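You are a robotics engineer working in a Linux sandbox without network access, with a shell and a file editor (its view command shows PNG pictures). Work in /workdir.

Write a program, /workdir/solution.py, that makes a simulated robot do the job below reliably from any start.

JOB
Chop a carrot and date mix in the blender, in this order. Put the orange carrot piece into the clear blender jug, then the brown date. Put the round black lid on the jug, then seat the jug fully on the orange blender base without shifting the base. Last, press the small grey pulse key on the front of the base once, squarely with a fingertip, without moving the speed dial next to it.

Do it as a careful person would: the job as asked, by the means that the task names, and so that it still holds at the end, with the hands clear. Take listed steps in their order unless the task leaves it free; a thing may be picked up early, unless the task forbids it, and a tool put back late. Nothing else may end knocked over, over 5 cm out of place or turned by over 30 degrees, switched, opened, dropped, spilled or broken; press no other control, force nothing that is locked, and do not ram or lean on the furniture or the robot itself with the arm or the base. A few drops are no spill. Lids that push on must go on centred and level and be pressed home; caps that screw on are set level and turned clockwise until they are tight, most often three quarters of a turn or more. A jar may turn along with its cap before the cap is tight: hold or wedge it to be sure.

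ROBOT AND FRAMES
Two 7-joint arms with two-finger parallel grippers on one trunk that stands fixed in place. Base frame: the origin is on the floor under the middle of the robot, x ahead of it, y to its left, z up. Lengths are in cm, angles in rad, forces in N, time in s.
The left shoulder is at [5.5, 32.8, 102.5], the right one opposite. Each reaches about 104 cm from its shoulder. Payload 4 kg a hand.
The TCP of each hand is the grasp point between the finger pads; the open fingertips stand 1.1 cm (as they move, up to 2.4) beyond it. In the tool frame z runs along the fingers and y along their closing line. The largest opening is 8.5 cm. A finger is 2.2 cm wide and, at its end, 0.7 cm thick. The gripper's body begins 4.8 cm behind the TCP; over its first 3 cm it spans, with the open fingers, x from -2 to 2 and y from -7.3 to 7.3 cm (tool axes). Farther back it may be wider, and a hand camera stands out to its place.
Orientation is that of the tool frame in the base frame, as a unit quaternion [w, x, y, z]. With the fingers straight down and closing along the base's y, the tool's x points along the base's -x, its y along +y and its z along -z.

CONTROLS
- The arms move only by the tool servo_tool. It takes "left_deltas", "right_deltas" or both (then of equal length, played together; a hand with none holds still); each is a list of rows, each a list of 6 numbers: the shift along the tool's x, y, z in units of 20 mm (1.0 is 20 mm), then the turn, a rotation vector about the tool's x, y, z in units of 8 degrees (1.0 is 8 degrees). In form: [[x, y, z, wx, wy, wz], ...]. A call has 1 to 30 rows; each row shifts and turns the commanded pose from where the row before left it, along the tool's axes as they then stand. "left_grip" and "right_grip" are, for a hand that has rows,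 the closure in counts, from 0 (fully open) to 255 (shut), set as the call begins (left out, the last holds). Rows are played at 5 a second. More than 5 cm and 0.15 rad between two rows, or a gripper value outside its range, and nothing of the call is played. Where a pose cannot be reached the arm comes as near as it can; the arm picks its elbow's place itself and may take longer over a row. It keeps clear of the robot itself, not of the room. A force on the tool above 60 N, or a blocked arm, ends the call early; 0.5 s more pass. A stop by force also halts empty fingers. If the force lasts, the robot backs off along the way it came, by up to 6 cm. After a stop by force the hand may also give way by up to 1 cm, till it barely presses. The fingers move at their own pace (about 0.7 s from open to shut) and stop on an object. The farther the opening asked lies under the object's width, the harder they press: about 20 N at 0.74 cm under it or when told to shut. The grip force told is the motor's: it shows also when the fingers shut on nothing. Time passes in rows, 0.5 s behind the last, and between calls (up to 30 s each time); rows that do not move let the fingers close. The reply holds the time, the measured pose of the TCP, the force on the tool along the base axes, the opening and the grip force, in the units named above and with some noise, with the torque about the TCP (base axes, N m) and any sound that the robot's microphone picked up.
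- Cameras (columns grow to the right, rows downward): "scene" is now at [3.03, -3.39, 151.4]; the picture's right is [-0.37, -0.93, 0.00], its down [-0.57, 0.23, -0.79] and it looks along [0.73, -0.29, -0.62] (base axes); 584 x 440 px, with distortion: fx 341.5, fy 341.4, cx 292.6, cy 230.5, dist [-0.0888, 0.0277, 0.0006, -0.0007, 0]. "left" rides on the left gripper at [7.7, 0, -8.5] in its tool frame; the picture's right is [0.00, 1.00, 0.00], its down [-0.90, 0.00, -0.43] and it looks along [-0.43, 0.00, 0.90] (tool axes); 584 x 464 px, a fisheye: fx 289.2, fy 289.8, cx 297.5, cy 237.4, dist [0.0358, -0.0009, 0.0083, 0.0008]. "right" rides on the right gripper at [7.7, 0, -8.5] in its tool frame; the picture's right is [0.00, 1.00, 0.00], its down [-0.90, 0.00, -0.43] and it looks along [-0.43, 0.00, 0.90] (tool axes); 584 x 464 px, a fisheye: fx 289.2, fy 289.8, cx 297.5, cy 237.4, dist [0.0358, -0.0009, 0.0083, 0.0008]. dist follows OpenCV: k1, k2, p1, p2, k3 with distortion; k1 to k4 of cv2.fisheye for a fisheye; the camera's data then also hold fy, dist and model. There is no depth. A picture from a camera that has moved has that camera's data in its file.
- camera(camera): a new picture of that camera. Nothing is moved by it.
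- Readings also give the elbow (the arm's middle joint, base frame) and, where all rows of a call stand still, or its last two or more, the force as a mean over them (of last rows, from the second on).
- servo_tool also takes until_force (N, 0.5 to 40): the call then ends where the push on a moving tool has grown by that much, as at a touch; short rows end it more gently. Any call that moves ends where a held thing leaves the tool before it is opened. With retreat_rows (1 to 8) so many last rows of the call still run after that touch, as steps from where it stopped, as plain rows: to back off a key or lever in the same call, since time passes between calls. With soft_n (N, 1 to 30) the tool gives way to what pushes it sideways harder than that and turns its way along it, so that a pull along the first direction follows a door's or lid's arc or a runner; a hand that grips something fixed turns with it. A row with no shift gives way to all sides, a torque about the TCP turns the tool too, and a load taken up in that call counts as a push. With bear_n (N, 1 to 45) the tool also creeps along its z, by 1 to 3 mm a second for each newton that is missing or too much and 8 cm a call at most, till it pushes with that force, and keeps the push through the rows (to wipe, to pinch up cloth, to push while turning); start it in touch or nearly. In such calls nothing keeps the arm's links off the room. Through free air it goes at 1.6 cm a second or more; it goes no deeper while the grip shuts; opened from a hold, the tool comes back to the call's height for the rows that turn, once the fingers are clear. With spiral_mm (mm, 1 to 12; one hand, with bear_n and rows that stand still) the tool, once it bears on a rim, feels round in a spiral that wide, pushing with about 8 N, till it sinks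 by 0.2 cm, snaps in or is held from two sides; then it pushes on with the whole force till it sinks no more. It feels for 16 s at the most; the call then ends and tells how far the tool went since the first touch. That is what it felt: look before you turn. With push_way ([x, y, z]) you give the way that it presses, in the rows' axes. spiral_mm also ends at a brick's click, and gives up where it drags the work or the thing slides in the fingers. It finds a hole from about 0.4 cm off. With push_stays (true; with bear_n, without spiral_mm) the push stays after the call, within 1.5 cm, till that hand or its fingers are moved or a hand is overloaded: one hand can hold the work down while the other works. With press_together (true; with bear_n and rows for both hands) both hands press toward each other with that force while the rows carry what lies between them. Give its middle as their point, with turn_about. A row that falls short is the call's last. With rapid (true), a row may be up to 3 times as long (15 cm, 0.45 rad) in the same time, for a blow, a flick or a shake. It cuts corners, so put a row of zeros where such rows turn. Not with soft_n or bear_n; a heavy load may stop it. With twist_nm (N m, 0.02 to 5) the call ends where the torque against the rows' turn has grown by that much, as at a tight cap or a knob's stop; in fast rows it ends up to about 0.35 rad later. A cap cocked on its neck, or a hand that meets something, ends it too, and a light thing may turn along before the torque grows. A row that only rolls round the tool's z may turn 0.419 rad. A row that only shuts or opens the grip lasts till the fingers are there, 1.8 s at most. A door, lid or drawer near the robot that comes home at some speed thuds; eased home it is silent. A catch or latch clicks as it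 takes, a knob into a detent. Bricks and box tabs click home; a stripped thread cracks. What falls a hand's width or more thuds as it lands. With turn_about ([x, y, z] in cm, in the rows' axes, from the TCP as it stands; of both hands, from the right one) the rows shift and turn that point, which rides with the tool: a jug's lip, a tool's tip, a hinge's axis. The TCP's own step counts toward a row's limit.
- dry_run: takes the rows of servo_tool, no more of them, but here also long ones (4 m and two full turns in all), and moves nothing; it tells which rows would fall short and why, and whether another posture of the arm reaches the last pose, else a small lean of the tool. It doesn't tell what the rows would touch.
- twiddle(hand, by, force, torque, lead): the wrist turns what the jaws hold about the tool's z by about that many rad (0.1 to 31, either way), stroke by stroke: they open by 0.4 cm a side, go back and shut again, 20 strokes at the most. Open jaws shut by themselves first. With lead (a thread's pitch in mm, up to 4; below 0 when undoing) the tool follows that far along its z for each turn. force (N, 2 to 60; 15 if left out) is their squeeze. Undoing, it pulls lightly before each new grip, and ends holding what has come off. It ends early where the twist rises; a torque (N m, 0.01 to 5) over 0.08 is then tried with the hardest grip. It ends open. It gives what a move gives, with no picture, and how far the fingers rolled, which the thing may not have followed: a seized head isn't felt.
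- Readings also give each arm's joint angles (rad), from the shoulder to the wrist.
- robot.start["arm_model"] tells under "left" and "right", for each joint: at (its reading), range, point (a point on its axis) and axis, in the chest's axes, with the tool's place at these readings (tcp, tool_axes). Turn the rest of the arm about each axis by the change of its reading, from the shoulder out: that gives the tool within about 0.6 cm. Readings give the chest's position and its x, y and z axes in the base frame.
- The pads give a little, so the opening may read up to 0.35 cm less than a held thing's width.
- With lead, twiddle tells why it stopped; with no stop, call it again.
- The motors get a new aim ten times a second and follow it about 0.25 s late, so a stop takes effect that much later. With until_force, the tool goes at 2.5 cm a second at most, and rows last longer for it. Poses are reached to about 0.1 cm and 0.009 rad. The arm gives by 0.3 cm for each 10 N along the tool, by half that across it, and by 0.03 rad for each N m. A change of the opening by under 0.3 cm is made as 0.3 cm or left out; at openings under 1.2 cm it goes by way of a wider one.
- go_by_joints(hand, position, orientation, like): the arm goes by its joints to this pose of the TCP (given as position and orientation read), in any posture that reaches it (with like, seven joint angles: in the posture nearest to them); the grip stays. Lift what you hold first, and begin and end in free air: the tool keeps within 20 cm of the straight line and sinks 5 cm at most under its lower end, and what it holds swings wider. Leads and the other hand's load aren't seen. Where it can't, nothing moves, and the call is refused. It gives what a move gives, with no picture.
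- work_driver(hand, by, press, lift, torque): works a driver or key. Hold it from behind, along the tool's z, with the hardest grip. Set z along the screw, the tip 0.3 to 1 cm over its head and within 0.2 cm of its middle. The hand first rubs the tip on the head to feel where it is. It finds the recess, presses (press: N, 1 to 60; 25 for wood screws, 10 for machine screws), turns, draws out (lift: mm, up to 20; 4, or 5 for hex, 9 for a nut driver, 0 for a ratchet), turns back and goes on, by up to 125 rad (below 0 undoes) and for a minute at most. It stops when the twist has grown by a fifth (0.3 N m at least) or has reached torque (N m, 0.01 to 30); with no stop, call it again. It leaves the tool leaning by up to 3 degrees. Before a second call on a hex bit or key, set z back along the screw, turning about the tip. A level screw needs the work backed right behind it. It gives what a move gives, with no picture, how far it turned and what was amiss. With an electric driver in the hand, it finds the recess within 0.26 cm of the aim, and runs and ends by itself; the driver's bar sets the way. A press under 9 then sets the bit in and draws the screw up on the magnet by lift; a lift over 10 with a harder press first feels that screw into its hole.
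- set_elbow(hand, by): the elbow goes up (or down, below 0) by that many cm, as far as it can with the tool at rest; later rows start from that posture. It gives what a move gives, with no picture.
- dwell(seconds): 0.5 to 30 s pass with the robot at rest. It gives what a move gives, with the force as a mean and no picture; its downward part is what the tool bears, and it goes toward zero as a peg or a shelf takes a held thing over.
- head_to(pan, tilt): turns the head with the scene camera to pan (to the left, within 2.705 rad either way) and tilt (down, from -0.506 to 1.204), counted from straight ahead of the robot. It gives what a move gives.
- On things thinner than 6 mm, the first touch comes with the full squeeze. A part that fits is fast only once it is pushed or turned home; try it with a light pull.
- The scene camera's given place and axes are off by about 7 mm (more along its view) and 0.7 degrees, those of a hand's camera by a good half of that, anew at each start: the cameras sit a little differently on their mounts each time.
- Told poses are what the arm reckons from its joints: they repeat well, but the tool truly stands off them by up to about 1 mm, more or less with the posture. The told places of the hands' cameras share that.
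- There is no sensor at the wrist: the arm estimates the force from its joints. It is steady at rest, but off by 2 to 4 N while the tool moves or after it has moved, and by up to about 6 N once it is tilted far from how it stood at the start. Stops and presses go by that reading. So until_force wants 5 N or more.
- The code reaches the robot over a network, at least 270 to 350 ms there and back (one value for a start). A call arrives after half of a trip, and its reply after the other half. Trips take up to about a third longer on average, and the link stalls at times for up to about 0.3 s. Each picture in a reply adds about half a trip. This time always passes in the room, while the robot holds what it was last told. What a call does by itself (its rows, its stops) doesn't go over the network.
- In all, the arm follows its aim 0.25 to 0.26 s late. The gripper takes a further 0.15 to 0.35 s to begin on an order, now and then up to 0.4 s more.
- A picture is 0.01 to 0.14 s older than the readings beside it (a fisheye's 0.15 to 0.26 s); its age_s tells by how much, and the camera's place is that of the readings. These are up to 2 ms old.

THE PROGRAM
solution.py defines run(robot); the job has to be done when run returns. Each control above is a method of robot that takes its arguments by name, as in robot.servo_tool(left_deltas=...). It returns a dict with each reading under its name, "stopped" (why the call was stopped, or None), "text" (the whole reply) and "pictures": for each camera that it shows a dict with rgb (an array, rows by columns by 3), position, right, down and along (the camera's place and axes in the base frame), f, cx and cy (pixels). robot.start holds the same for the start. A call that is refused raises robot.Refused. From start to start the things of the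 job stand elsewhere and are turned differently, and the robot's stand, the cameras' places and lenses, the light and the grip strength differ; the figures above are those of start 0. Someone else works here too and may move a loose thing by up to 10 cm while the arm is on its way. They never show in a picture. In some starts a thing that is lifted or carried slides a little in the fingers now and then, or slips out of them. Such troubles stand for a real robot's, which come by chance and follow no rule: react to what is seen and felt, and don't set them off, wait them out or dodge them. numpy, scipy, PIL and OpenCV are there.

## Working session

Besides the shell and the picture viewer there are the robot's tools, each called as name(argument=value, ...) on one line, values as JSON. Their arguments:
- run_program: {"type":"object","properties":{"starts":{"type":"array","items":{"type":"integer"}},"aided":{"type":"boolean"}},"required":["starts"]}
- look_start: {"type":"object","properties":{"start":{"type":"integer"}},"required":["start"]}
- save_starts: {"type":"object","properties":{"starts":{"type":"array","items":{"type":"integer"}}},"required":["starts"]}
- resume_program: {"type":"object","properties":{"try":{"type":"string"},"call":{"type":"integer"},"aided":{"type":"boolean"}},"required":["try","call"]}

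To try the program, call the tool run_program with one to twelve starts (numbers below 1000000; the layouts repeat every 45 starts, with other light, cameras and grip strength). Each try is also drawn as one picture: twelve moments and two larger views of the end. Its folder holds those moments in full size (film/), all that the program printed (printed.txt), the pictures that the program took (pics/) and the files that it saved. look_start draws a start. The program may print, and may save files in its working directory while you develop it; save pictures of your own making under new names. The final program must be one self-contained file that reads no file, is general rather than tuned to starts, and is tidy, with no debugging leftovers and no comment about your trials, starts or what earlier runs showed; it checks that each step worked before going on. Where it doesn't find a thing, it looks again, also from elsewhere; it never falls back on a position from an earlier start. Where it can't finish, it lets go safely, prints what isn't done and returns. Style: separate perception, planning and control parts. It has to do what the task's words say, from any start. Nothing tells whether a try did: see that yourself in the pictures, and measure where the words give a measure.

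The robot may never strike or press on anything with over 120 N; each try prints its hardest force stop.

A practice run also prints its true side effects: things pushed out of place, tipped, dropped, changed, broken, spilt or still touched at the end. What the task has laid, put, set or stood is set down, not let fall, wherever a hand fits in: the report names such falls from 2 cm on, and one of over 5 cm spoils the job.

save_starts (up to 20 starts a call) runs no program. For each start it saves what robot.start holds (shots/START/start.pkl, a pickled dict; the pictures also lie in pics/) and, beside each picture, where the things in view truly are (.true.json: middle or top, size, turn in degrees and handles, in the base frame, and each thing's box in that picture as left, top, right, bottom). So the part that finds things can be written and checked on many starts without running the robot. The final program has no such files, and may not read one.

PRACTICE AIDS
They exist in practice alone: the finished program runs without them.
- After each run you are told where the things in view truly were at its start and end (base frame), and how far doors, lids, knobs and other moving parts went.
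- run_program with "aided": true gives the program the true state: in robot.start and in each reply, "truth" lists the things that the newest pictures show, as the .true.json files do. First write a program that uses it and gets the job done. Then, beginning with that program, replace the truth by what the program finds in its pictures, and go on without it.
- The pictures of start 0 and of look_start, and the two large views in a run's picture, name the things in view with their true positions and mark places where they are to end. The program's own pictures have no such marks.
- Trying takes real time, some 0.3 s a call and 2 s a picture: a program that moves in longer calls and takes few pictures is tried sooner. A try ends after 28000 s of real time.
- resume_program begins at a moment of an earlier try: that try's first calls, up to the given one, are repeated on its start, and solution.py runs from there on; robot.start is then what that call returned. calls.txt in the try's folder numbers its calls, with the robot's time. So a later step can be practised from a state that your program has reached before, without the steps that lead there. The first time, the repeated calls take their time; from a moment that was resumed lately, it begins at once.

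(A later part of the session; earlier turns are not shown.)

```bash
cd /workdir && md5sum solution.py && wc -l solution.py src/*.py && diff -r src dev/src_038 && echo same
```

```text
86bb27a088439b62421f2acb0b9ce4c0  solution.py
  2166 solution.py
   310 src/a_head.py
   217 src/b1_view.py
   138 src/b2_shapes.py
   243 src/b3_find.py
   162 src/b4_kitchen.py
   201 src/c1_plan.py
   195 src/c2_errands.py
   232 src/d_control.py
   468 src/e_job.py
  4332 total
same
# notes (dev only)
Room frame: origin drive xy, x toward wall, y left. th = room yaw in base frame = jar yaw-135 = drive yaw+90.
robot at (-76..-85, 54..67); th ~0+-7 (most), ~+45 (layouts 2,6,15,27,32,35,36), ~-41 (26,42)
counter z 84.9. carrot (-21.3,67.6) 3x3x5.5 along y; date varies (-26..-2, 55..79) 3.8x1.9x1.8; lid (-19,43)(up to y 53) d16 h5.2 knob z89.1
jar axis (-19,21) mouth d14 z109.9, handle dir -135deg r10.6 z100.7; drive z101.5 d11.6, base 19.6x19.8 top 102.9
key (-10.5,-4,96.4) face -10.9, travel .4; dial (-11.1,2.2,95.7) face -11.9
juicer (0.9,33.3) 23x27.4 top 120.9; basket (0,58) d14 top 98 spoons 103; bottles (-50.5,-17) d18.4 top128, (-71.5,-6) d25.6 top134
shots/0..44,47,71,90,116 saved (start.pkl + truth)
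```

```bash
cd /workdir && cat src/a_head.py
```

```text
"""Carrot and date into the blender jug, lid on, jug onto the base, one pulse.

Lengths are in cm, angles in rad, forces in N, all in the robot's base frame unless said otherwise.
The parts are: geometry, perception, planning, control, and the steps of the job.
"""
from contextlib import suppress
from copy import copy
from dataclasses import dataclass, field, replace
from functools import partial
from itertools import islice, product

import cv2
import numpy as np
from scipy import ndimage
from scipy.spatial.transform import Rotation

# ======================================================================================
# Geometry
# ======================================================================================

UP = np.array([0.0, 0.0, 1.0])
DEG = np.pi / 180
RANDOM = np.random.default_rng(0)


class Trouble(Exception):
    """A step has not worked."""


class OutOfReach(Trouble):
    """No free way was found."""


class Missed(Trouble):
    """A thing has not come to its place, but may stay in the hand for another go."""


class Slipped(Trouble):
    """The fingers have lost what they held."""


def unit(v):
    return v / np.maximum(norm(v), 1e-12)[..., None]


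def norm(v):
    return np.sqrt(np.einsum("...i,...i", v, v))


def wrap(angle):
    return (angle + np.pi) % (2 * np.pi) - np.pi


def heading(yaw):
    return np.stack([np.cos(yaw), np.sin(yaw), np.zeros_like(yaw, float)], -1)


def bearing(v):
    return np.arctan2(v[..., 1], v[..., 0])


def turn(rotvec):
    return Rotation.from_rotvec(rotvec).as_matrix()


def turn_vector(matrix):
    return Rotation.from_matrix(matrix).as_rotvec()


@dataclass(eq=False)
class Pose:
    """A frame: its origin p and its axes, the columns of R."""
    p: np.ndarray
    R: np.ndarray = field(default_factory=lambda: np.eye(3))

    @staticmethod
    def upright(p, yaw=0.0):
        return Pose(np.array(p, float), turn(UP * yaw))

    def __matmul__(self, other):
        return Pose(self.at(other.p), self.R @ other.R)

    def at(self, local):
        return np.asarray(local, float) @ self.R.T + self.p

    def local(self, points):
        return (np.asarray(points, float) - self.p) @ self.R

    def inverse(self):
        return Pose(-self.p @ self.R, self.R.T)

    def shifted(self, by):
        return Pose(self.p + by, self.R)

    def at_height(self, height):
        return Pose(np.r_[self.p[:2], height], self.R)

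    def back(self, distance):
        return self.shifted(-distance * self.R[:, 2])

    def turned(self, rotvec, about):
        matrix = turn(rotvec)
        return Pose(about + matrix @ (self.p - about), matrix @ self.R)

    def angle_to(self, other):
        return norm(turn_vector(self.R.T @ other.R))

    def gap_to(self, other, lever):
        """The distance to another pose, with the turn between them counted at a lever's length."""
        return norm(other.p - self.p) + lever * self.angle_to(other)

    def steps_to(self, other, step, turn_step):
        """Evenly spaced poses on the straight way to another pose, that one included."""
        spin = turn_vector(self.R.T @ other.R)
        count = int(np.ceil(max(norm(other.p - self.p) / step, norm(spin) / turn_step, 1e-6)))
        return [Pose(self.p + (other.p - self.p) * t, self.R @ turn(spin * t))
                for t in np.arange(1, count + 1) / count]

    def steps_along(self, poses, step):
        """Poses at most a step apart on the way through these poses; turns count at a lever of 25 cm."""
        return [pose for start, end in zip([self] + poses, poses) for pose in start.steps_to(end, step, step / 25)]

    @property
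    def yaw(self):
        return bearing(self.R[:, 0])

    @property
    def tilt(self):
        return np.arccos(np.clip(self.R[2, 2], -1, 1))


def tool_pose(p, yaw, pitch, roll=0.0):
    """Fingers pointing to the heading yaw, pitch below level; at roll 0 the camera is on top."""
    z = np.cos(pitch) * heading(yaw) - np.sin(pitch) * UP
    x = np.sin(pitch) * heading(yaw) + np.cos(pitch) * UP
    return Pose(np.array(p, float), np.column_stack([x, np.cross(z, x), z]) @ turn(UP * roll))


@dataclass(eq=False)
class Column:
    """An upright round solid, hollow if it has a bore. The margin is the distance to keep from it."""
    foot: np.ndarray
    radius: float
    height: float
    margin: float = 4.0
    bore: float = -np.inf

    def distance(self, points):
        local = points - self.foot
        radius = np.hypot(local[..., 0], local[..., 1])
        out = np.maximum(radius - self.radius, self.bore - radius)
        over = np.abs(local[..., 2] - self.height / 2) - self.height / 2
        return np.hypot(np.maximum(out, 0), np.maximum(over, 0)) + np.minimum(np.maximum(out, over), 0)


@dataclass(eq=False)
class Box:
    """A solid between two corners in a frame."""
    frame: Pose
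    low: tuple
    high: tuple
    margin: float = 4.0

    def distance(self, points):
        local = self.frame.local(points)
        out = np.maximum(self.low - local, local - self.high)
        return norm(np.maximum(out, 0)) + np.minimum(out.max(-1), 0)


class Drop(Box):
    """Room in which a load would fall to the floor if it slipped; only the load is to keep out of it."""


@dataclass(eq=False)
class Rod:
    """A solid around the line between two points."""
    a: np.ndarray
    b: np.ndarray
    radius: float
    margin: float = 4.0

    def distance(self, points):
        along = self.b - self.a
        t = np.clip(((points - self.a) * along).sum(-1) / (along * along).sum(-1), 0, 1)
        return norm(points - self.a - t[..., None] * along) - self.radius


@dataclass(eq=False)
class Group:
    """Several solids taken as one."""
    solids: list
    margin: float = 4.0

    def distance(self, points):
        return np.min([solid.distance(points) for solid in self.solids], 0)


# ======================================================================================
# The robot's build
# ======================================================================================

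SIDES = ("left", "right")
FULL_OPENING = 8.5
BODY = [Column(np.zeros(3), 9.0, 140.0, 2.0), Column(UP * 140, 12.0, 25.0, 1.0),
        Box(Pose(np.zeros(3)), (-15, -45, 0), (20, 45, 77))]
# Each link's balls lie between two joints, at some share of the way, and have a radius.
LINK_BALLS = ([(1, 3, t, 5.8) for t in (0.25, 0.4, 0.55, 0.7)] + [(1, 3, 0.85, 6.5), (1, 3, 1.0, 7.5), (3, 5, 0.2, 6.5)]
              + [(3, 5, t, 5.5) for t in (0.4, 0.6, 0.8)] + [(3, 5, 1.0, 6.5)])
UPPER_ARM_WEIGHT, FOREARM_WEIGHT, HAND_WEIGHT = 22.8, 15.8, 26.3
HAND_MIDDLE = (0.5, 0.0, -15.6)
SHOULDER_STRENGTH = 39.0  # N m


def fingertip(opening):
    """How far the fingertips stand beyond the TCP."""
    return 2.45 - 1.35 * (max(opening, 0) / FULL_OPENING) ** 2.3


def hand_balls(opening):
    """Balls (x, y, z, radius in the tool frame) that cover the fingers, gripper, camera and wrist."""
    half, tip = opening / 2, fingertip(opening)
    side = [(0, half + 0.4, tip - 1.1, 1.1), (0, half + 0.6, tip - 2.8, 1.3), (0, half + 1.5, tip - 5.4, 1.9),
            (0, 3.7 + 0.45 * half, -6.0, 2.0), (0, 4.4 + 0.2 * half, -8.0, 2.1), (0, 1.8, -7.0, 2.3),
            (8.2, 0.9, -10.0, 2.1), (-4.0, 0.9, -10.2, 2.3), (6.2, 2.8, -15.8, 2.5)]
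    middle = [(0, 0, z, 4.3) for z in (-12.5, -16.0, -19.5, -23.0, -27.0)] + [(6.2, 0, -15.8, 2.5)]
    return np.array(side + [(x, -y, z, r) for x, y, z, r in side] + middle)


class Chain:
    """Kinematics of one arm, for many postures at once."""

    def __init__(self, start, side):
        model = start["arm_model"][side]
        chest = Pose(np.array(start["chest position"]), np.array(start["chest axes"]).T)
        self.at = np.array(model["at"])
        self.low, self.high = np.array(model["range"]).T
        self.points = chest.at(model["point"])
        self.axes = unit(np.array(model["axis"]) @ chest.R.T)
        self.tool = chest @ Pose(np.array(model["tcp"]), turn(turn_vector(np.array(model["tool_axes"]).T)))
        self.skew = np.array([np.cross(np.eye(3), axis) for axis in self.axes])
        self.shoulder = self.points[1]
        self.wrist = self.tool.local(self.points[5])
        self.upper, self.lower = norm(np.diff(self.points[1::2], axis=0))

    def forward(self, q):
        """TCP, tool axes, joint places and joint axes of each posture."""
        change = (np.atleast_2d(q) - self.at)[:, :, None, None]
        turns = np.eye(3) + np.sin(change) * self.skew + (1 - np.cos(change)) * (self.skew @ self.skew)
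        R, shift = np.tile(np.eye(3), (len(change), 1, 1)), 0.0
        points, axes = [], []
        for j in range(7):
            points.append(R @ self.points[j] + shift)
            axes.append(R @ self.axes[j])
            R = R @ turns[:, j]
            shift = points[j] - R @ self.points[j]
        return R @ self.tool.p + shift, R @ self.tool.R, np.stack(points, 1), np.stack(axes, 1)

    def pose(self, q):
        tcp, R, _, _ = self.forward(q)
        return Pose(tcp[0], R[0])

    def elbow(self, q):
        return self.forward(q)[2][0, 3]

    def reach(self, q, p, R, rounds):
        """Bring postures to tool poses by the least joint motion, as the robot's servo does."""
        for _ in range(rounds):
            tcp, tool, points, axes = self.forward(q)
            twist = 0.5 * np.cross(tool, R, axis=-2).sum(-1)
            cosine = 0.5 * ((tool * R).sum((-1, -2)) - 1)
            error = np.hstack([(p - tcp) / 30, unit(twist) * np.arctan2(norm(twist), cosine)[:, None]])
            Jt = np.concatenate([np.cross(axes, tcp[:, None] - points) / 30, axes], 2)
            step = (Jt @ np.linalg.solve(Jt.transpose(0, 2, 1) @ Jt + 0.002 * np.eye(6), error[..., None]))[..., 0]
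            step /= np.maximum(1, 2 * np.abs(step).max(1, keepdims=True))
            q = np.clip(q + step, self.low + 0.03, self.high - 0.03)
        return q, norm(error) < 0.006

    def spans(self, poses):
        """Whether the wrist lies neither too near nor too far from the shoulder at all these tool poses."""
        span = norm(np.array([pose.at(self.wrist) for pose in poses]) - self.shoulder)
        cosine = (span ** 2 - self.upper ** 2 - self.lower ** 2) / (2 * self.upper * self.lower)
        return np.cos(self.high[3] - 0.03) < cosine.min() and cosine.max() < np.cos(0.25)

    def slack(self, q):
        """How far each posture is from a joint's end or from a straight elbow."""
        return np.minimum(np.minimum(q - self.low, self.high - q).min(-1), q[..., 3] - 0.2)

    def droop(self, q):
        """How far each posture's elbow is swung away from its highest place."""
        joints = self.forward(q)[2]
        line = unit(joints[:, 5] - self.shoulder)
        sides = unit(np.cross(line, joints[:, 3] - self.shoulder)), unit(np.cross(line, UP))
        return np.arccos(np.clip((sides[0] * sides[1]).sum(-1), -1, 1))

    def burden(self, q, weight, place):
        """The torque (N m) on the shoulder's lifting joint in each posture, with a weight at a place on the tool."""
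        tcp, R, joints, axes = self.forward(q)
        loads = ((UPPER_ARM_WEIGHT, joints[:, [1, 3]].mean(1)), (FOREARM_WEIGHT, joints[:, [3, 5]].mean(1)),
                 (HAND_WEIGHT, tcp + R @ HAND_MIDDLE), (weight, tcp + R @ place))
        moment = sum(force * (point - self.shoulder) for force, point in loads)
        return np.abs((np.cross(moment, UP) * axes[:, 1]).sum(-1)) / 100

    def balls(self, q, hand):
        """Centres and radii of balls that cover the links, and of the hand's balls, in each posture."""
        tcp, R, joints, _ = self.forward(q)
        links = np.stack([joints[:, a] + t * (joints[:, b] - joints[:, a]) for a, b, t, _ in LINK_BALLS], 1)
        centres = np.concatenate([links, hand[:, :3] @ R.transpose(0, 2, 1) + tcp[:, None]], 1)
        return centres, np.r_[[ball[3] for ball in LINK_BALLS], hand[:, 3]]
```

```bash
cd /workdir && cat src/e_job.py
```

```text
# ======================================================================================
# The job: looking for things and closing in on them
# ======================================================================================

class Scout:
    """Moves the head and the hands to see things."""

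    def __init__(self, machine, eyes):
        self.machine, self.eyes, self.kitchen = machine, eyes, machine.kitchen
        self.shunned = []

    def view(self, camera, of_load=False):
        return self.eyes.view(camera, self.machine.picture(camera), self.machine.arms, of_load)

    def look(self, camera, name, anywhere=False):
        """Note where the things in a new picture are, and give the match of the named one."""
        view = self.view(camera)
        return {other: self.kitchen.spot(other, view, anywhere and other == name, other == name)
                for other in self.kitchen.loose}[name]

    def aim_hand(self, spot, pitches, distance=34, gaze=None):
        errand = lookouts(spot, pitches, distance, gaze)
        arm = self.machine.assign([errand], self.machine.free_arms())
        self.machine.travel(arm, errand)
        return arm

    def check_unmoved(self, name, camera, before=None):
        before = before or self.kitchen.things[name]
        self.kitchen.spot(name, self.view(camera))
        if norm(self.kitchen.things[name].p - before.p) > 1.2:
            raise Missed(f"the {name} has been moved")

    def looks(self, spot, finder, pitches=(40, 55, 25), distance=40, first=None):
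        """Yields what a finder makes of looks at a spot from about these pitches, each from another side.

        An arm that is named as the first begins with a look from where it stands."""
        if first and (found := finder(self.view(first.side))):
            yield found
        for pitch, gaze in zip(pitches, self.kitchen.frame.yaw + np.array([-40, -10, -70]) * DEG):
            with suppress(OutOfReach):
                arm = self.aim_hand(spot, (pitch, pitch + 8, pitch - 8), distance, gaze)
                if found := finder(self.view(arm.side)):
                    yield found

    def measure_base(self):
        """The base's pose from a close look at its ring."""
        ring = self.kitchen.things["base"].at(JUG_ON_BASE.p)
        for match in self.looks(ring, partial(self.kitchen.spot, "base"), (45, 35, 55), 25):
            return match.pose
        raise Trouble("the base was not found")

    def sees_in_jug(self, arm, name):
        jug = self.kitchen.things["jug"]
        return any(self.looks(jug.at(3 * UP), partial(find_in_jug, name, jug=jug), (72, 50), 42, first=arm))

    def sees_on_counter(self, arm, name):
        """Whether a piece shows anywhere outside the jug, and still does in a closer look."""
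        if not any(self.look(camera, name, anywhere=True) for camera in ("scene", arm.side)):
            return False
        return any(self.looks(self.kitchen.things[name].p, partial(self.kitchen.spot, name), (80, 55), 28))

    def first_views(self):
        """Sets of views for as long as the room is unknown: from the start, then with a hand raised."""
        start = self.machine.robot.start
        yield [self.eyes.view(camera, picture, self.machine.arms) for camera, picture in start["pictures"].items()]
        gaze = start["head pan, tilt"][0]
        arms = sorted(self.machine.arms, key=lambda arm: abs(wrap(bearing(arm.pose.p) - gaze)))
        for swing, arm in product((0, -35 * DEG, 35 * DEG), arms):
            with suppress(OutOfReach):
                self.machine.approach(arm, first_lookout(arm.chain, arm.pose, gaze, swing))
            self.machine.face(80 * heading(gaze + swing) + COUNTER * UP)
            yield [self.view("scene"), self.view(arm.side)]

    def survey(self):
        """Find the blender's base, and with it the counter and what else shows on it."""
        seen = []
        for views in self.first_views():
            seen += views
            if any([self.kitchen.spot("base", view) for view in views]):
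                sightings = [(name, view, self.kitchen.spot(name, view, wanted=False))
                             for name, view in product(self.kitchen.loose, seen[::-1])]
                self.eyes.align_head([sighting for sighting in sightings if sighting[2]])
                return self.machine.face(self.kitchen.frame.at([-14, 35, 10]))
        raise Trouble("the blender was not found")

    def sightings(self, name, whole=False):
        """Yields whenever the kitchen has a likely place for a thing: its last one, then after ever wider looks."""
        def knows():
            return name in self.kitchen.things and (self.kitchen.handle_seen or not whole)

        if knows():
            yield
        if self.look("scene", name, anywhere=True) and knows():
            yield
        spots = [self.kitchen.frame.at([-14, y, 3]) for y in (65, 35, 90, 5)]
        if name in self.kitchen.things:
            last = self.kitchen.things[name].p
            spots.sort(key=lambda spot: norm(spot - last))
            spots.insert(0, last + (10 if name in ("jug", "base") else 0) * UP)
        for pitches, spot in product(((80, 62), (42, 28)), spots):
            with suppress(OutOfReach):
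                arm = self.aim_hand(spot, pitches)
                if any(self.look(camera, name, spot is not spots[0] or name not in self.kitchen.things) and knows()
                       for camera in (arm.side, "scene")):
                    yield

    def locate(self, name, whole=False):
        for _ in self.sightings(name, whole):
            return self.kitchen.things[name]
        raise Trouble(f"the {name} was not found")

    def sight(self, arm, name, rough=0):
        """A thing's pose as the arm's own camera now shows it.

        Failing that, the head may confirm a pose that was seen from less than the rough distance."""
        if match := self.look(arm.side, name):
            self.kitchen.things[name] = match.pose
        elif not (rough and self.look("scene", name) and self.kitchen.ranges[name] < rough):
            return None
        return self.kitchen.things[name]

    def close_in(self, name, errand_for, arms=None, later=(), whole=False, rough=0):
        """Bring a hand to the beginning of an errand, till a look shows the thing where the errand was planned for.

        Gives the arm and the errand's poses, set right by that look. A place out of reach is looked at anew."""
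        def approach(thing, arm=None):
            for _ in range(6):
                errand = errand_for(thing)
                for option, pose in product(errand.options, self.shunned):
                    option.cost += option.poses[0].gap_to(pose, 20) < 6
                arm, joint_cost = (arm, 2.0) if arm else (self.machine.assign([errand, *later], arms), 0.5)
                poses = self.machine.travel(arm, errand, joint_cost)
                seen = self.sight(arm, name, rough)
                if seen is None or (whole and not self.kitchen.handle_seen):
                    self.shunned.append(arm.pose)
                    break
                if seen.gap_to(thing, 4) < 1.2:
                    return arm, [seen @ thing.inverse() @ pose for pose in poses]
                arm, thing = arm if seen.gap_to(thing, 4) < 4 else None, seen
            return None

        trouble = Trouble(f"the {name} was not found")
        for _ in islice(self.sightings(name, whole), 3):
            try:
                if arrival := approach(self.kitchen.things[name]):
                    return arrival
            except OutOfReach as no_room:
                trouble = no_room
        raise trouble

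    def look_again(self, arm, name, poses):
        """Poses set right by a last look from close by."""
        thing = self.kitchen.things[name]
        seen = self.sight(arm, name)
        if seen is None or seen.gap_to(thing, 4) > 1.5:
            raise Missed(f"the {name} is not where it was")
        return [seen @ thing.inverse() @ pose for pose in poses]


# ======================================================================================
# The job: its steps
# ======================================================================================

def sits_in(pose, seat, play):
    """Whether a thing is level and down in its seat, within that sideways play."""
    offset = pose.p - seat.p
    return norm(offset[:2]) < play and offset[2] < 0.5 and pose.tilt < 3.5 * DEG


class Cook:
    """Does the steps of the job; each one checks its outcome and raises Trouble if it has not worked."""

    def __init__(self, robot):
        self.kitchen = Kitchen()
        self.machine = Machine(robot, self.kitchen)
        self.scout = Scout(self.machine, Eyes(robot.start["pictures"]))
        self.things = self.kitchen.things
        self.lid_home = None
        self.lid_press = 12.0
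        self.date_touched = self.key_touched = False

    def attempt(self, step, tries):
        """Do a step, and do it again from a safe state if it fails."""
        for arm in self.machine.arms:
            arm.handicap = 0.0
        for left in reversed(range(tries)):
            try:
                return step()
            except (Trouble, self.machine.robot.Refused) as trouble:
                print(f"Trouble: {trouble}.")
                self.make_safe(keep_load=left and isinstance(trouble, Missed) and not self.machine.holder("jug"))
                if not left or self.key_touched or self.machine.holder("jug"):
                    raise

    def make_safe(self, keep_load):
        """Take the hands out of tight places, and put back what they hold."""
        for arm, action in product(self.machine.arms, [Arm.back_out] if keep_load else [Arm.back_out, self.put_back]):
            try:
                action(arm)
            except (Trouble, self.machine.robot.Refused) as trouble:
                print(f"Trouble: {trouble}.")

    def put_back(self, arm):
        load = arm.load
        if load is not None:
            self.machine.travel(arm, set_downs(load))
            arm.lower(3.3, (1.7 if load.name == "jug" else 1) * TOUCH)
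            self.kitchen.expect(load.name, arm.pose @ load.grip)
            if load.name == "jug":
                self.unhook(arm)
            else:
                arm.let_go(arm.opening + 2, [arm.pose.back(10)])

    def pinch(self, arm, name, poses, widths):
        """Go down on a thing, shut the fingers on it and lift it."""
        hover, grasp, lifted = poses[:3]
        arm.way_out, opening = [hover], arm.opening
        if arm.move([grasp.back(5), grasp], SLOW, TOUCH):
            if norm(arm.pose.p - grasp.p) > 0.5:
                raise Trouble(f"a finger met something on the way to the {name}")
            arm.move([arm.pose.shifted(0.3 * UP)], SLOW)
        arm.set_opening(0)
        if not widths[0] < arm.opening < widths[1]:
            arm.set_opening(opening)
            self.scout.shunned.append(hover)
            raise Trouble(f"the fingers missed the {name}")
        thing = self.kitchen.take_away(name)
        if name == "lid":
            thing = thing.turned(thing.R[:, 2] * (bearing(grasp.R[:, 0]) - thing.yaw), thing.p)
        grip = arm.pose.inverse() @ thing
        home = Pose.upright(thing.p if thing.p[2] < COUNTER + 5 else self.lid_home.p, thing.yaw)
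        arm.load, arm.way_out = Load(name, Pose(grip.p * [1, 0, 1], grip.R), home, arm.opening), [lifted]
        arm.back_out()
        return arm

    def regrip(self, arm, finder):
        """See how the held thing now lies in the hand."""
        view = self.scout.view(arm.side, of_load=True)
        match = finder(view, arm.pose @ arm.load.grip)
        if match is None or match.pose.tilt > 20 * DEG:
            raise Trouble(f"the {arm.load.name} does not lie right in the hand")
        arm.load.grip = arm.pose.inverse() @ match.pose
        return view

    def pinch_piece(self, name, later=()):
        length, radius, _ = PIECES[name]
        arm, poses = self.scout.close_in(name, partial(piece_grasps, name, self.date_touched), later=later)
        self.date_touched = name == "date"
        return self.pinch(arm, name, poses, (0.4 * radius, 2 * length + 1))

    def take_piece(self, name):
        """Take a piece with an arm that also reaches the jug; failing that, first lay it where both arms reach it."""
        later = [piece_releases(self.scout.locate("jug"))]
        with suppress(OutOfReach):
            return self.pinch_piece(name, later)
        arm = self.pinch_piece(name)
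        arm.load.home = Pose(self.kitchen.frame.at([-17, 57, 0]), arm.load.home.R)
        self.put_back(arm)
        return self.pinch_piece(name, later)

    def put_in(self, name):
        """Put the carrot or the date into the jug."""
        arm = self.machine.holder(name) or self.take_piece(name)
        try:
            _, (hover, low) = self.scout.close_in("jug", piece_releases, [arm], rough=np.inf)
            arm.way_out = [hover]
            if arm.move([low], SLOW, TOUCH):
                raise Missed("the hand met the jug")
            self.scout.check_unmoved("jug", arm.side)
            released = arm.unload()
        except Slipped:
            if norm((arm.pose.p - self.things["jug"].p)[:2]) > 12:
                raise
            released = None
        arm.let_go(arm.opening + 1.5, arm.way_out)
        if not (self.scout.sees_in_jug(arm, name) or (released and not self.scout.sees_on_counter(arm, name))):
            raise Trouble(f"the {name} is not in the jug")
        self.kitchen.take_away(name)

    def take_lid(self):
        jug = self.scout.locate("jug")
        self.lid_home = self.lid_home or self.scout.locate("lid")
        arm, poses = self.scout.close_in("lid", partial(lid_grasps, jug=jug))
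        return self.pinch(arm, "lid", poses, (2 * KNOB_RADIUS - 0.8, 2 * KNOB_RADIUS + 0.6))

    def put_lid_on(self):
        arm = self.machine.holder("lid") or self.take_lid()
        _, (_, over, *_) = self.scout.close_in("jug", partial(lid_placings, load=arm.load), [arm], rough=70)
        seated = Pose.upright(self.things["jug"].at(LID_ON_JUG.p), (over @ arm.load.grip).yaw)
        first, *entry = lid_entry(seated)
        arm.move([over], CAREFUL)
        self.regrip(arm, find_held_lid)
        arm.way_out = [over]
        arm.carry([first], SLOW)
        self.scout.check_unmoved("jug", "scene")
        self.regrip(arm, find_held_lid)
        arm.way_out = [arm.pose, over]
        if arm.carry([first] + entry, 0.7 * SLOW, TOUCH) and (arm.pose @ arm.load.grip).gap_to(seated, 8) > 1.0:
            raise Missed("the lid met the jug's rim")
        if not arm.lower(1.2 + 0.11 * self.lid_press, self.lid_press):
            raise Missed("the lid has not come to bear on the jug")
        self.kitchen.lidded = True
        arm.let_go(FULL_OPENING, [arm.pose.back(8)])
        self.check_lid(arm)

    def check_lid(self, arm):
        jug, lid = self.things["jug"], None
        looks = self.scout.looks(jug.at(LID_ON_JUG.p), partial(find_lid_on_jug, jug=jug), (80, 65, 55), 24, first=arm)
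        for lid in (match.pose for match in islice(looks, 2)):
            if sits_in(lid, jug @ LID_ON_JUG, 1.5):
                return
        self.kitchen.lidded = False
        self.kitchen.expect("lid", lid or jug @ LID_ON_JUG)
        self.lid_press = min(self.lid_press + 12, 36)
        raise Trouble("the lid is not home")

    def present_handle(self):
        """Turn the standing jug till a hand can carry it by its handle."""
        def cost(by):
            return self.machine.best_arm([hooks(jug.turned(UP * by, jug.p), self.things["base"])])[0]

        for _ in range(4):
            jug = self.scout.locate("jug", whole=True)
            costs = {0: cost(0) - 0.7}
            for by in sorted(both_ways(25, 45, 65, 90, 130, 170), key=abs):
                if min(costs.values()) > 1.3 + 0.3 * abs(by):
                    costs[by] = cost(by) + 0.3 * abs(by)
            by = np.clip(min(costs, key=costs.get), -65 * DEG, 65 * DEG)
            if by == 0:
                return
            arm, (halt, pinch, *arc, _) = self.scout.close_in("jug", partial(jug_turnings, by=by), whole=True)
            arm.way_out = [halt]
            if arm.move([pinch.back(5), pinch], SLOW, TOUCH):
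                raise Trouble("a finger met the jug")
            arm.set_opening(0)
            try:
                if arm.opening < HANDLE_RADIUS:
                    raise Trouble("the fingers missed the jug's handle")
                arm.move(arc, SLOW)
            finally:
                arm.let_go(4.0, [arm.pose.back(8)])
            self.kitchen.expect("jug", self.things["jug"].turned(UP * by, self.things["jug"].p))
            self.scout.look(arm.side, "jug")

    def hook_jug(self, base):
        """Pass the fingers through the handle, spread them and lift the jug a little. Gives the arm and its way on."""
        arm, (halt, *poses) = self.scout.close_in("jug", partial(hooks, base=base), whole=True)
        arm.way_out = [halt]
        arm.move(poses[:1], CAREFUL)
        before, inside, deep, loaded, raised, middle, over, *_ = self.scout.look_again(arm, "jug", poses)
        arm.way_out = [before, halt]
        unloaded = [arm.force]
        for way, opening in (([inside.back(4), inside], 7.0), ([deep], FULL_OPENING)):
            if arm.move(way, SLOW, TOUCH):
                raise Trouble("a finger met the jug")
            unloaded.append(arm.force)
            arm.set_opening(opening)
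        if not find_hooked_jug(self.scout.view(arm.side), self.things["jug"]):
            arm.set_opening(7.0)
            raise Trouble("the fingers missed the jug's handle")
        home = self.kitchen.take_away("jug")
        arm.load, arm.way_out = Load("jug", loaded.inverse() @ home.shifted(0.35 * home.R[:, 0]), home), []
        arm.move([loaded, loaded.shifted(2 * UP)], SLOW / 2)
        if (np.mean(unloaded, 0) - arm.force)[2] < JUG_WEIGHT / 3:
            raise Trouble("the jug does not hang on the fingers")
        return arm, [raised, middle, over]

    def unhook(self, arm):
        jug, arm.load = arm.pose @ arm.load.grip, None
        before, inside, deep, _ = (jug @ pose for pose in hook_poses(np.sign(jug.R[:, 1] @ arm.pose.R[:, 2])))
        arm.way_out = [inside, before]
        arm.move([deep], SLOW / 2)
        arm.set_opening(6.0)
        arm.move([inside], SLOW)
        arm.let_go(1.5, [before])

    def seat_jug(self):
        if self.things["jug"].p[2] > COUNTER + 5 and self.jug_is_seated():
            return
        base = self.scout.measure_base()
        self.present_handle()
        arm, (raised, middle, over) = self.hook_jug(base)
        self.regrip(arm, find_hooked_jug)
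        self.scout.check_unmoved("base", arm.side, base)
        seat = Pose(base.at(JUG_ON_BASE.p), (over @ arm.load.grip).R)
        arm.move([raised], CAREFUL)
        try:
            arm.move([middle, over], CAREFUL)
            self.lower_jug(arm, seat)
        except Trouble:
            arm.way_out = [arm.pose.at_height(over.p[2]), middle, raised]
            raise
        self.kitchen.expect("jug", seat)
        self.unhook(arm)
        if not self.jug_is_seated():
            raise Trouble("the jug is not seated")

    def lower_jug(self, arm, seat):
        """Lower the jug into the base's ring; where the ring takes its weight too early, try again away from there."""
        around = [seat.shifted(0.65 * heading(yaw)) for yaw in all_round(60)]
        while around:
            self.regrip(arm, find_hooked_jug)
            arm.carry([seat.shifted(2.5 * UP)], SLOW)
            force, torque = arm.force, arm.torque
            arm.lower(1.9, 1.5 * TOUCH)
            if (arm.force - force)[2] < JUG_WEIGHT / 2:
                for by in (0.8, 0.4, 0.4, 0.4):
                    arm.lower(by, 1.5 * TOUCH)
                    if (arm.force - force)[2] > JUG_WEIGHT * 2 / 3:
                        return
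            moment = 100 * (arm.torque - torque) + np.cross(arm.pose.p - seat.p, arm.force - force)
            seat = around.pop(int(np.argmin([spot.p @ np.cross(UP, moment) for spot in around])))
            arm.move([arm.pose.shifted(2 * UP)], SLOW)
            if (arm.force - force)[2] > JUG_WEIGHT / 2 and not self.sees_jug_in_hand(arm):
                return
        raise Trouble("the jug does not go down into the base")

    def sees_jug_in_hand(self, arm):
        return find_hooked_jug(self.scout.view(arm.side, of_load=True), arm.pose @ arm.load.grip) is not None

    def jug_is_seated(self):
        finder = partial(find_jug_on_base, jug=self.things["jug"], base=self.things["base"])
        for base, jug in islice(self.scout.looks(self.things["jug"].at(10 * UP), finder, (48, 45, 52), 36), 2):
            self.kitchen.expect("jug", jug)
            if sits_in(jug, base @ JUG_ON_BASE, 1.1):
                return True
        return False

    def pulse(self):
        """Press the key: in small steps, since the base slides easily, and only a little past its click."""
        arm, (halt, touch) = self.scout.close_in("base", key_presses)
        inward, clicks = self.things["base"].R[:, 0], self.machine.clicks
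        arm.way_out = [halt]
        arm.move([touch.shifted(-2.5 * inward)], SLOW)
        touch, = self.scout.look_again(arm, "base", [touch])
        arm.move([touch.shifted(-1.2 * inward), touch.shifted(-0.45 * inward)], SLOW / 2)
        arm.servo([], still=3)
        free = arm.force
        while not self.key_touched and (arm.pose.p - touch.p) @ inward < 0.9:
            arm.servo([arm.pose.shifted(0.12 * inward)], still=2)
            self.key_touched = self.machine.clicks > clicks or (free - arm.force) @ inward > 1.5 * TOUCH
        if self.machine.clicks == clicks:
            raise Trouble("the key did not click")
        arm.servo([arm.pose.shifted(0.25 * inward)])
        arm.back_out()

    def stand_back(self):
        arm = self.machine.arms[0]
        with suppress(OutOfReach):
            self.machine.travel(arm, lookouts(self.things["jug"].p, (30, 45, 15), 42))


def run(robot):
    cook = Cook(robot)
    steps = [("find the blender", cook.scout.survey, 1),
             ("put the carrot into the jug", partial(cook.put_in, "carrot"), 8),
             ("put the date into the jug", partial(cook.put_in, "date"), 8),
             ("put the lid on", cook.put_lid_on, 8),
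             ("seat the jug on the base", cook.seat_jug, 4),
             ("press the pulse key", cook.pulse, 3),
             ("take the hand away", cook.stand_back, 1)]
    for number, (_, step, tries) in enumerate(steps):
        try:
            cook.attempt(step, tries)
        except (Trouble, robot.Refused):
            print("Not done: " + "; ".join(what for what, _, _ in steps[number:]) + ".")
            return
    print("Done.")
```

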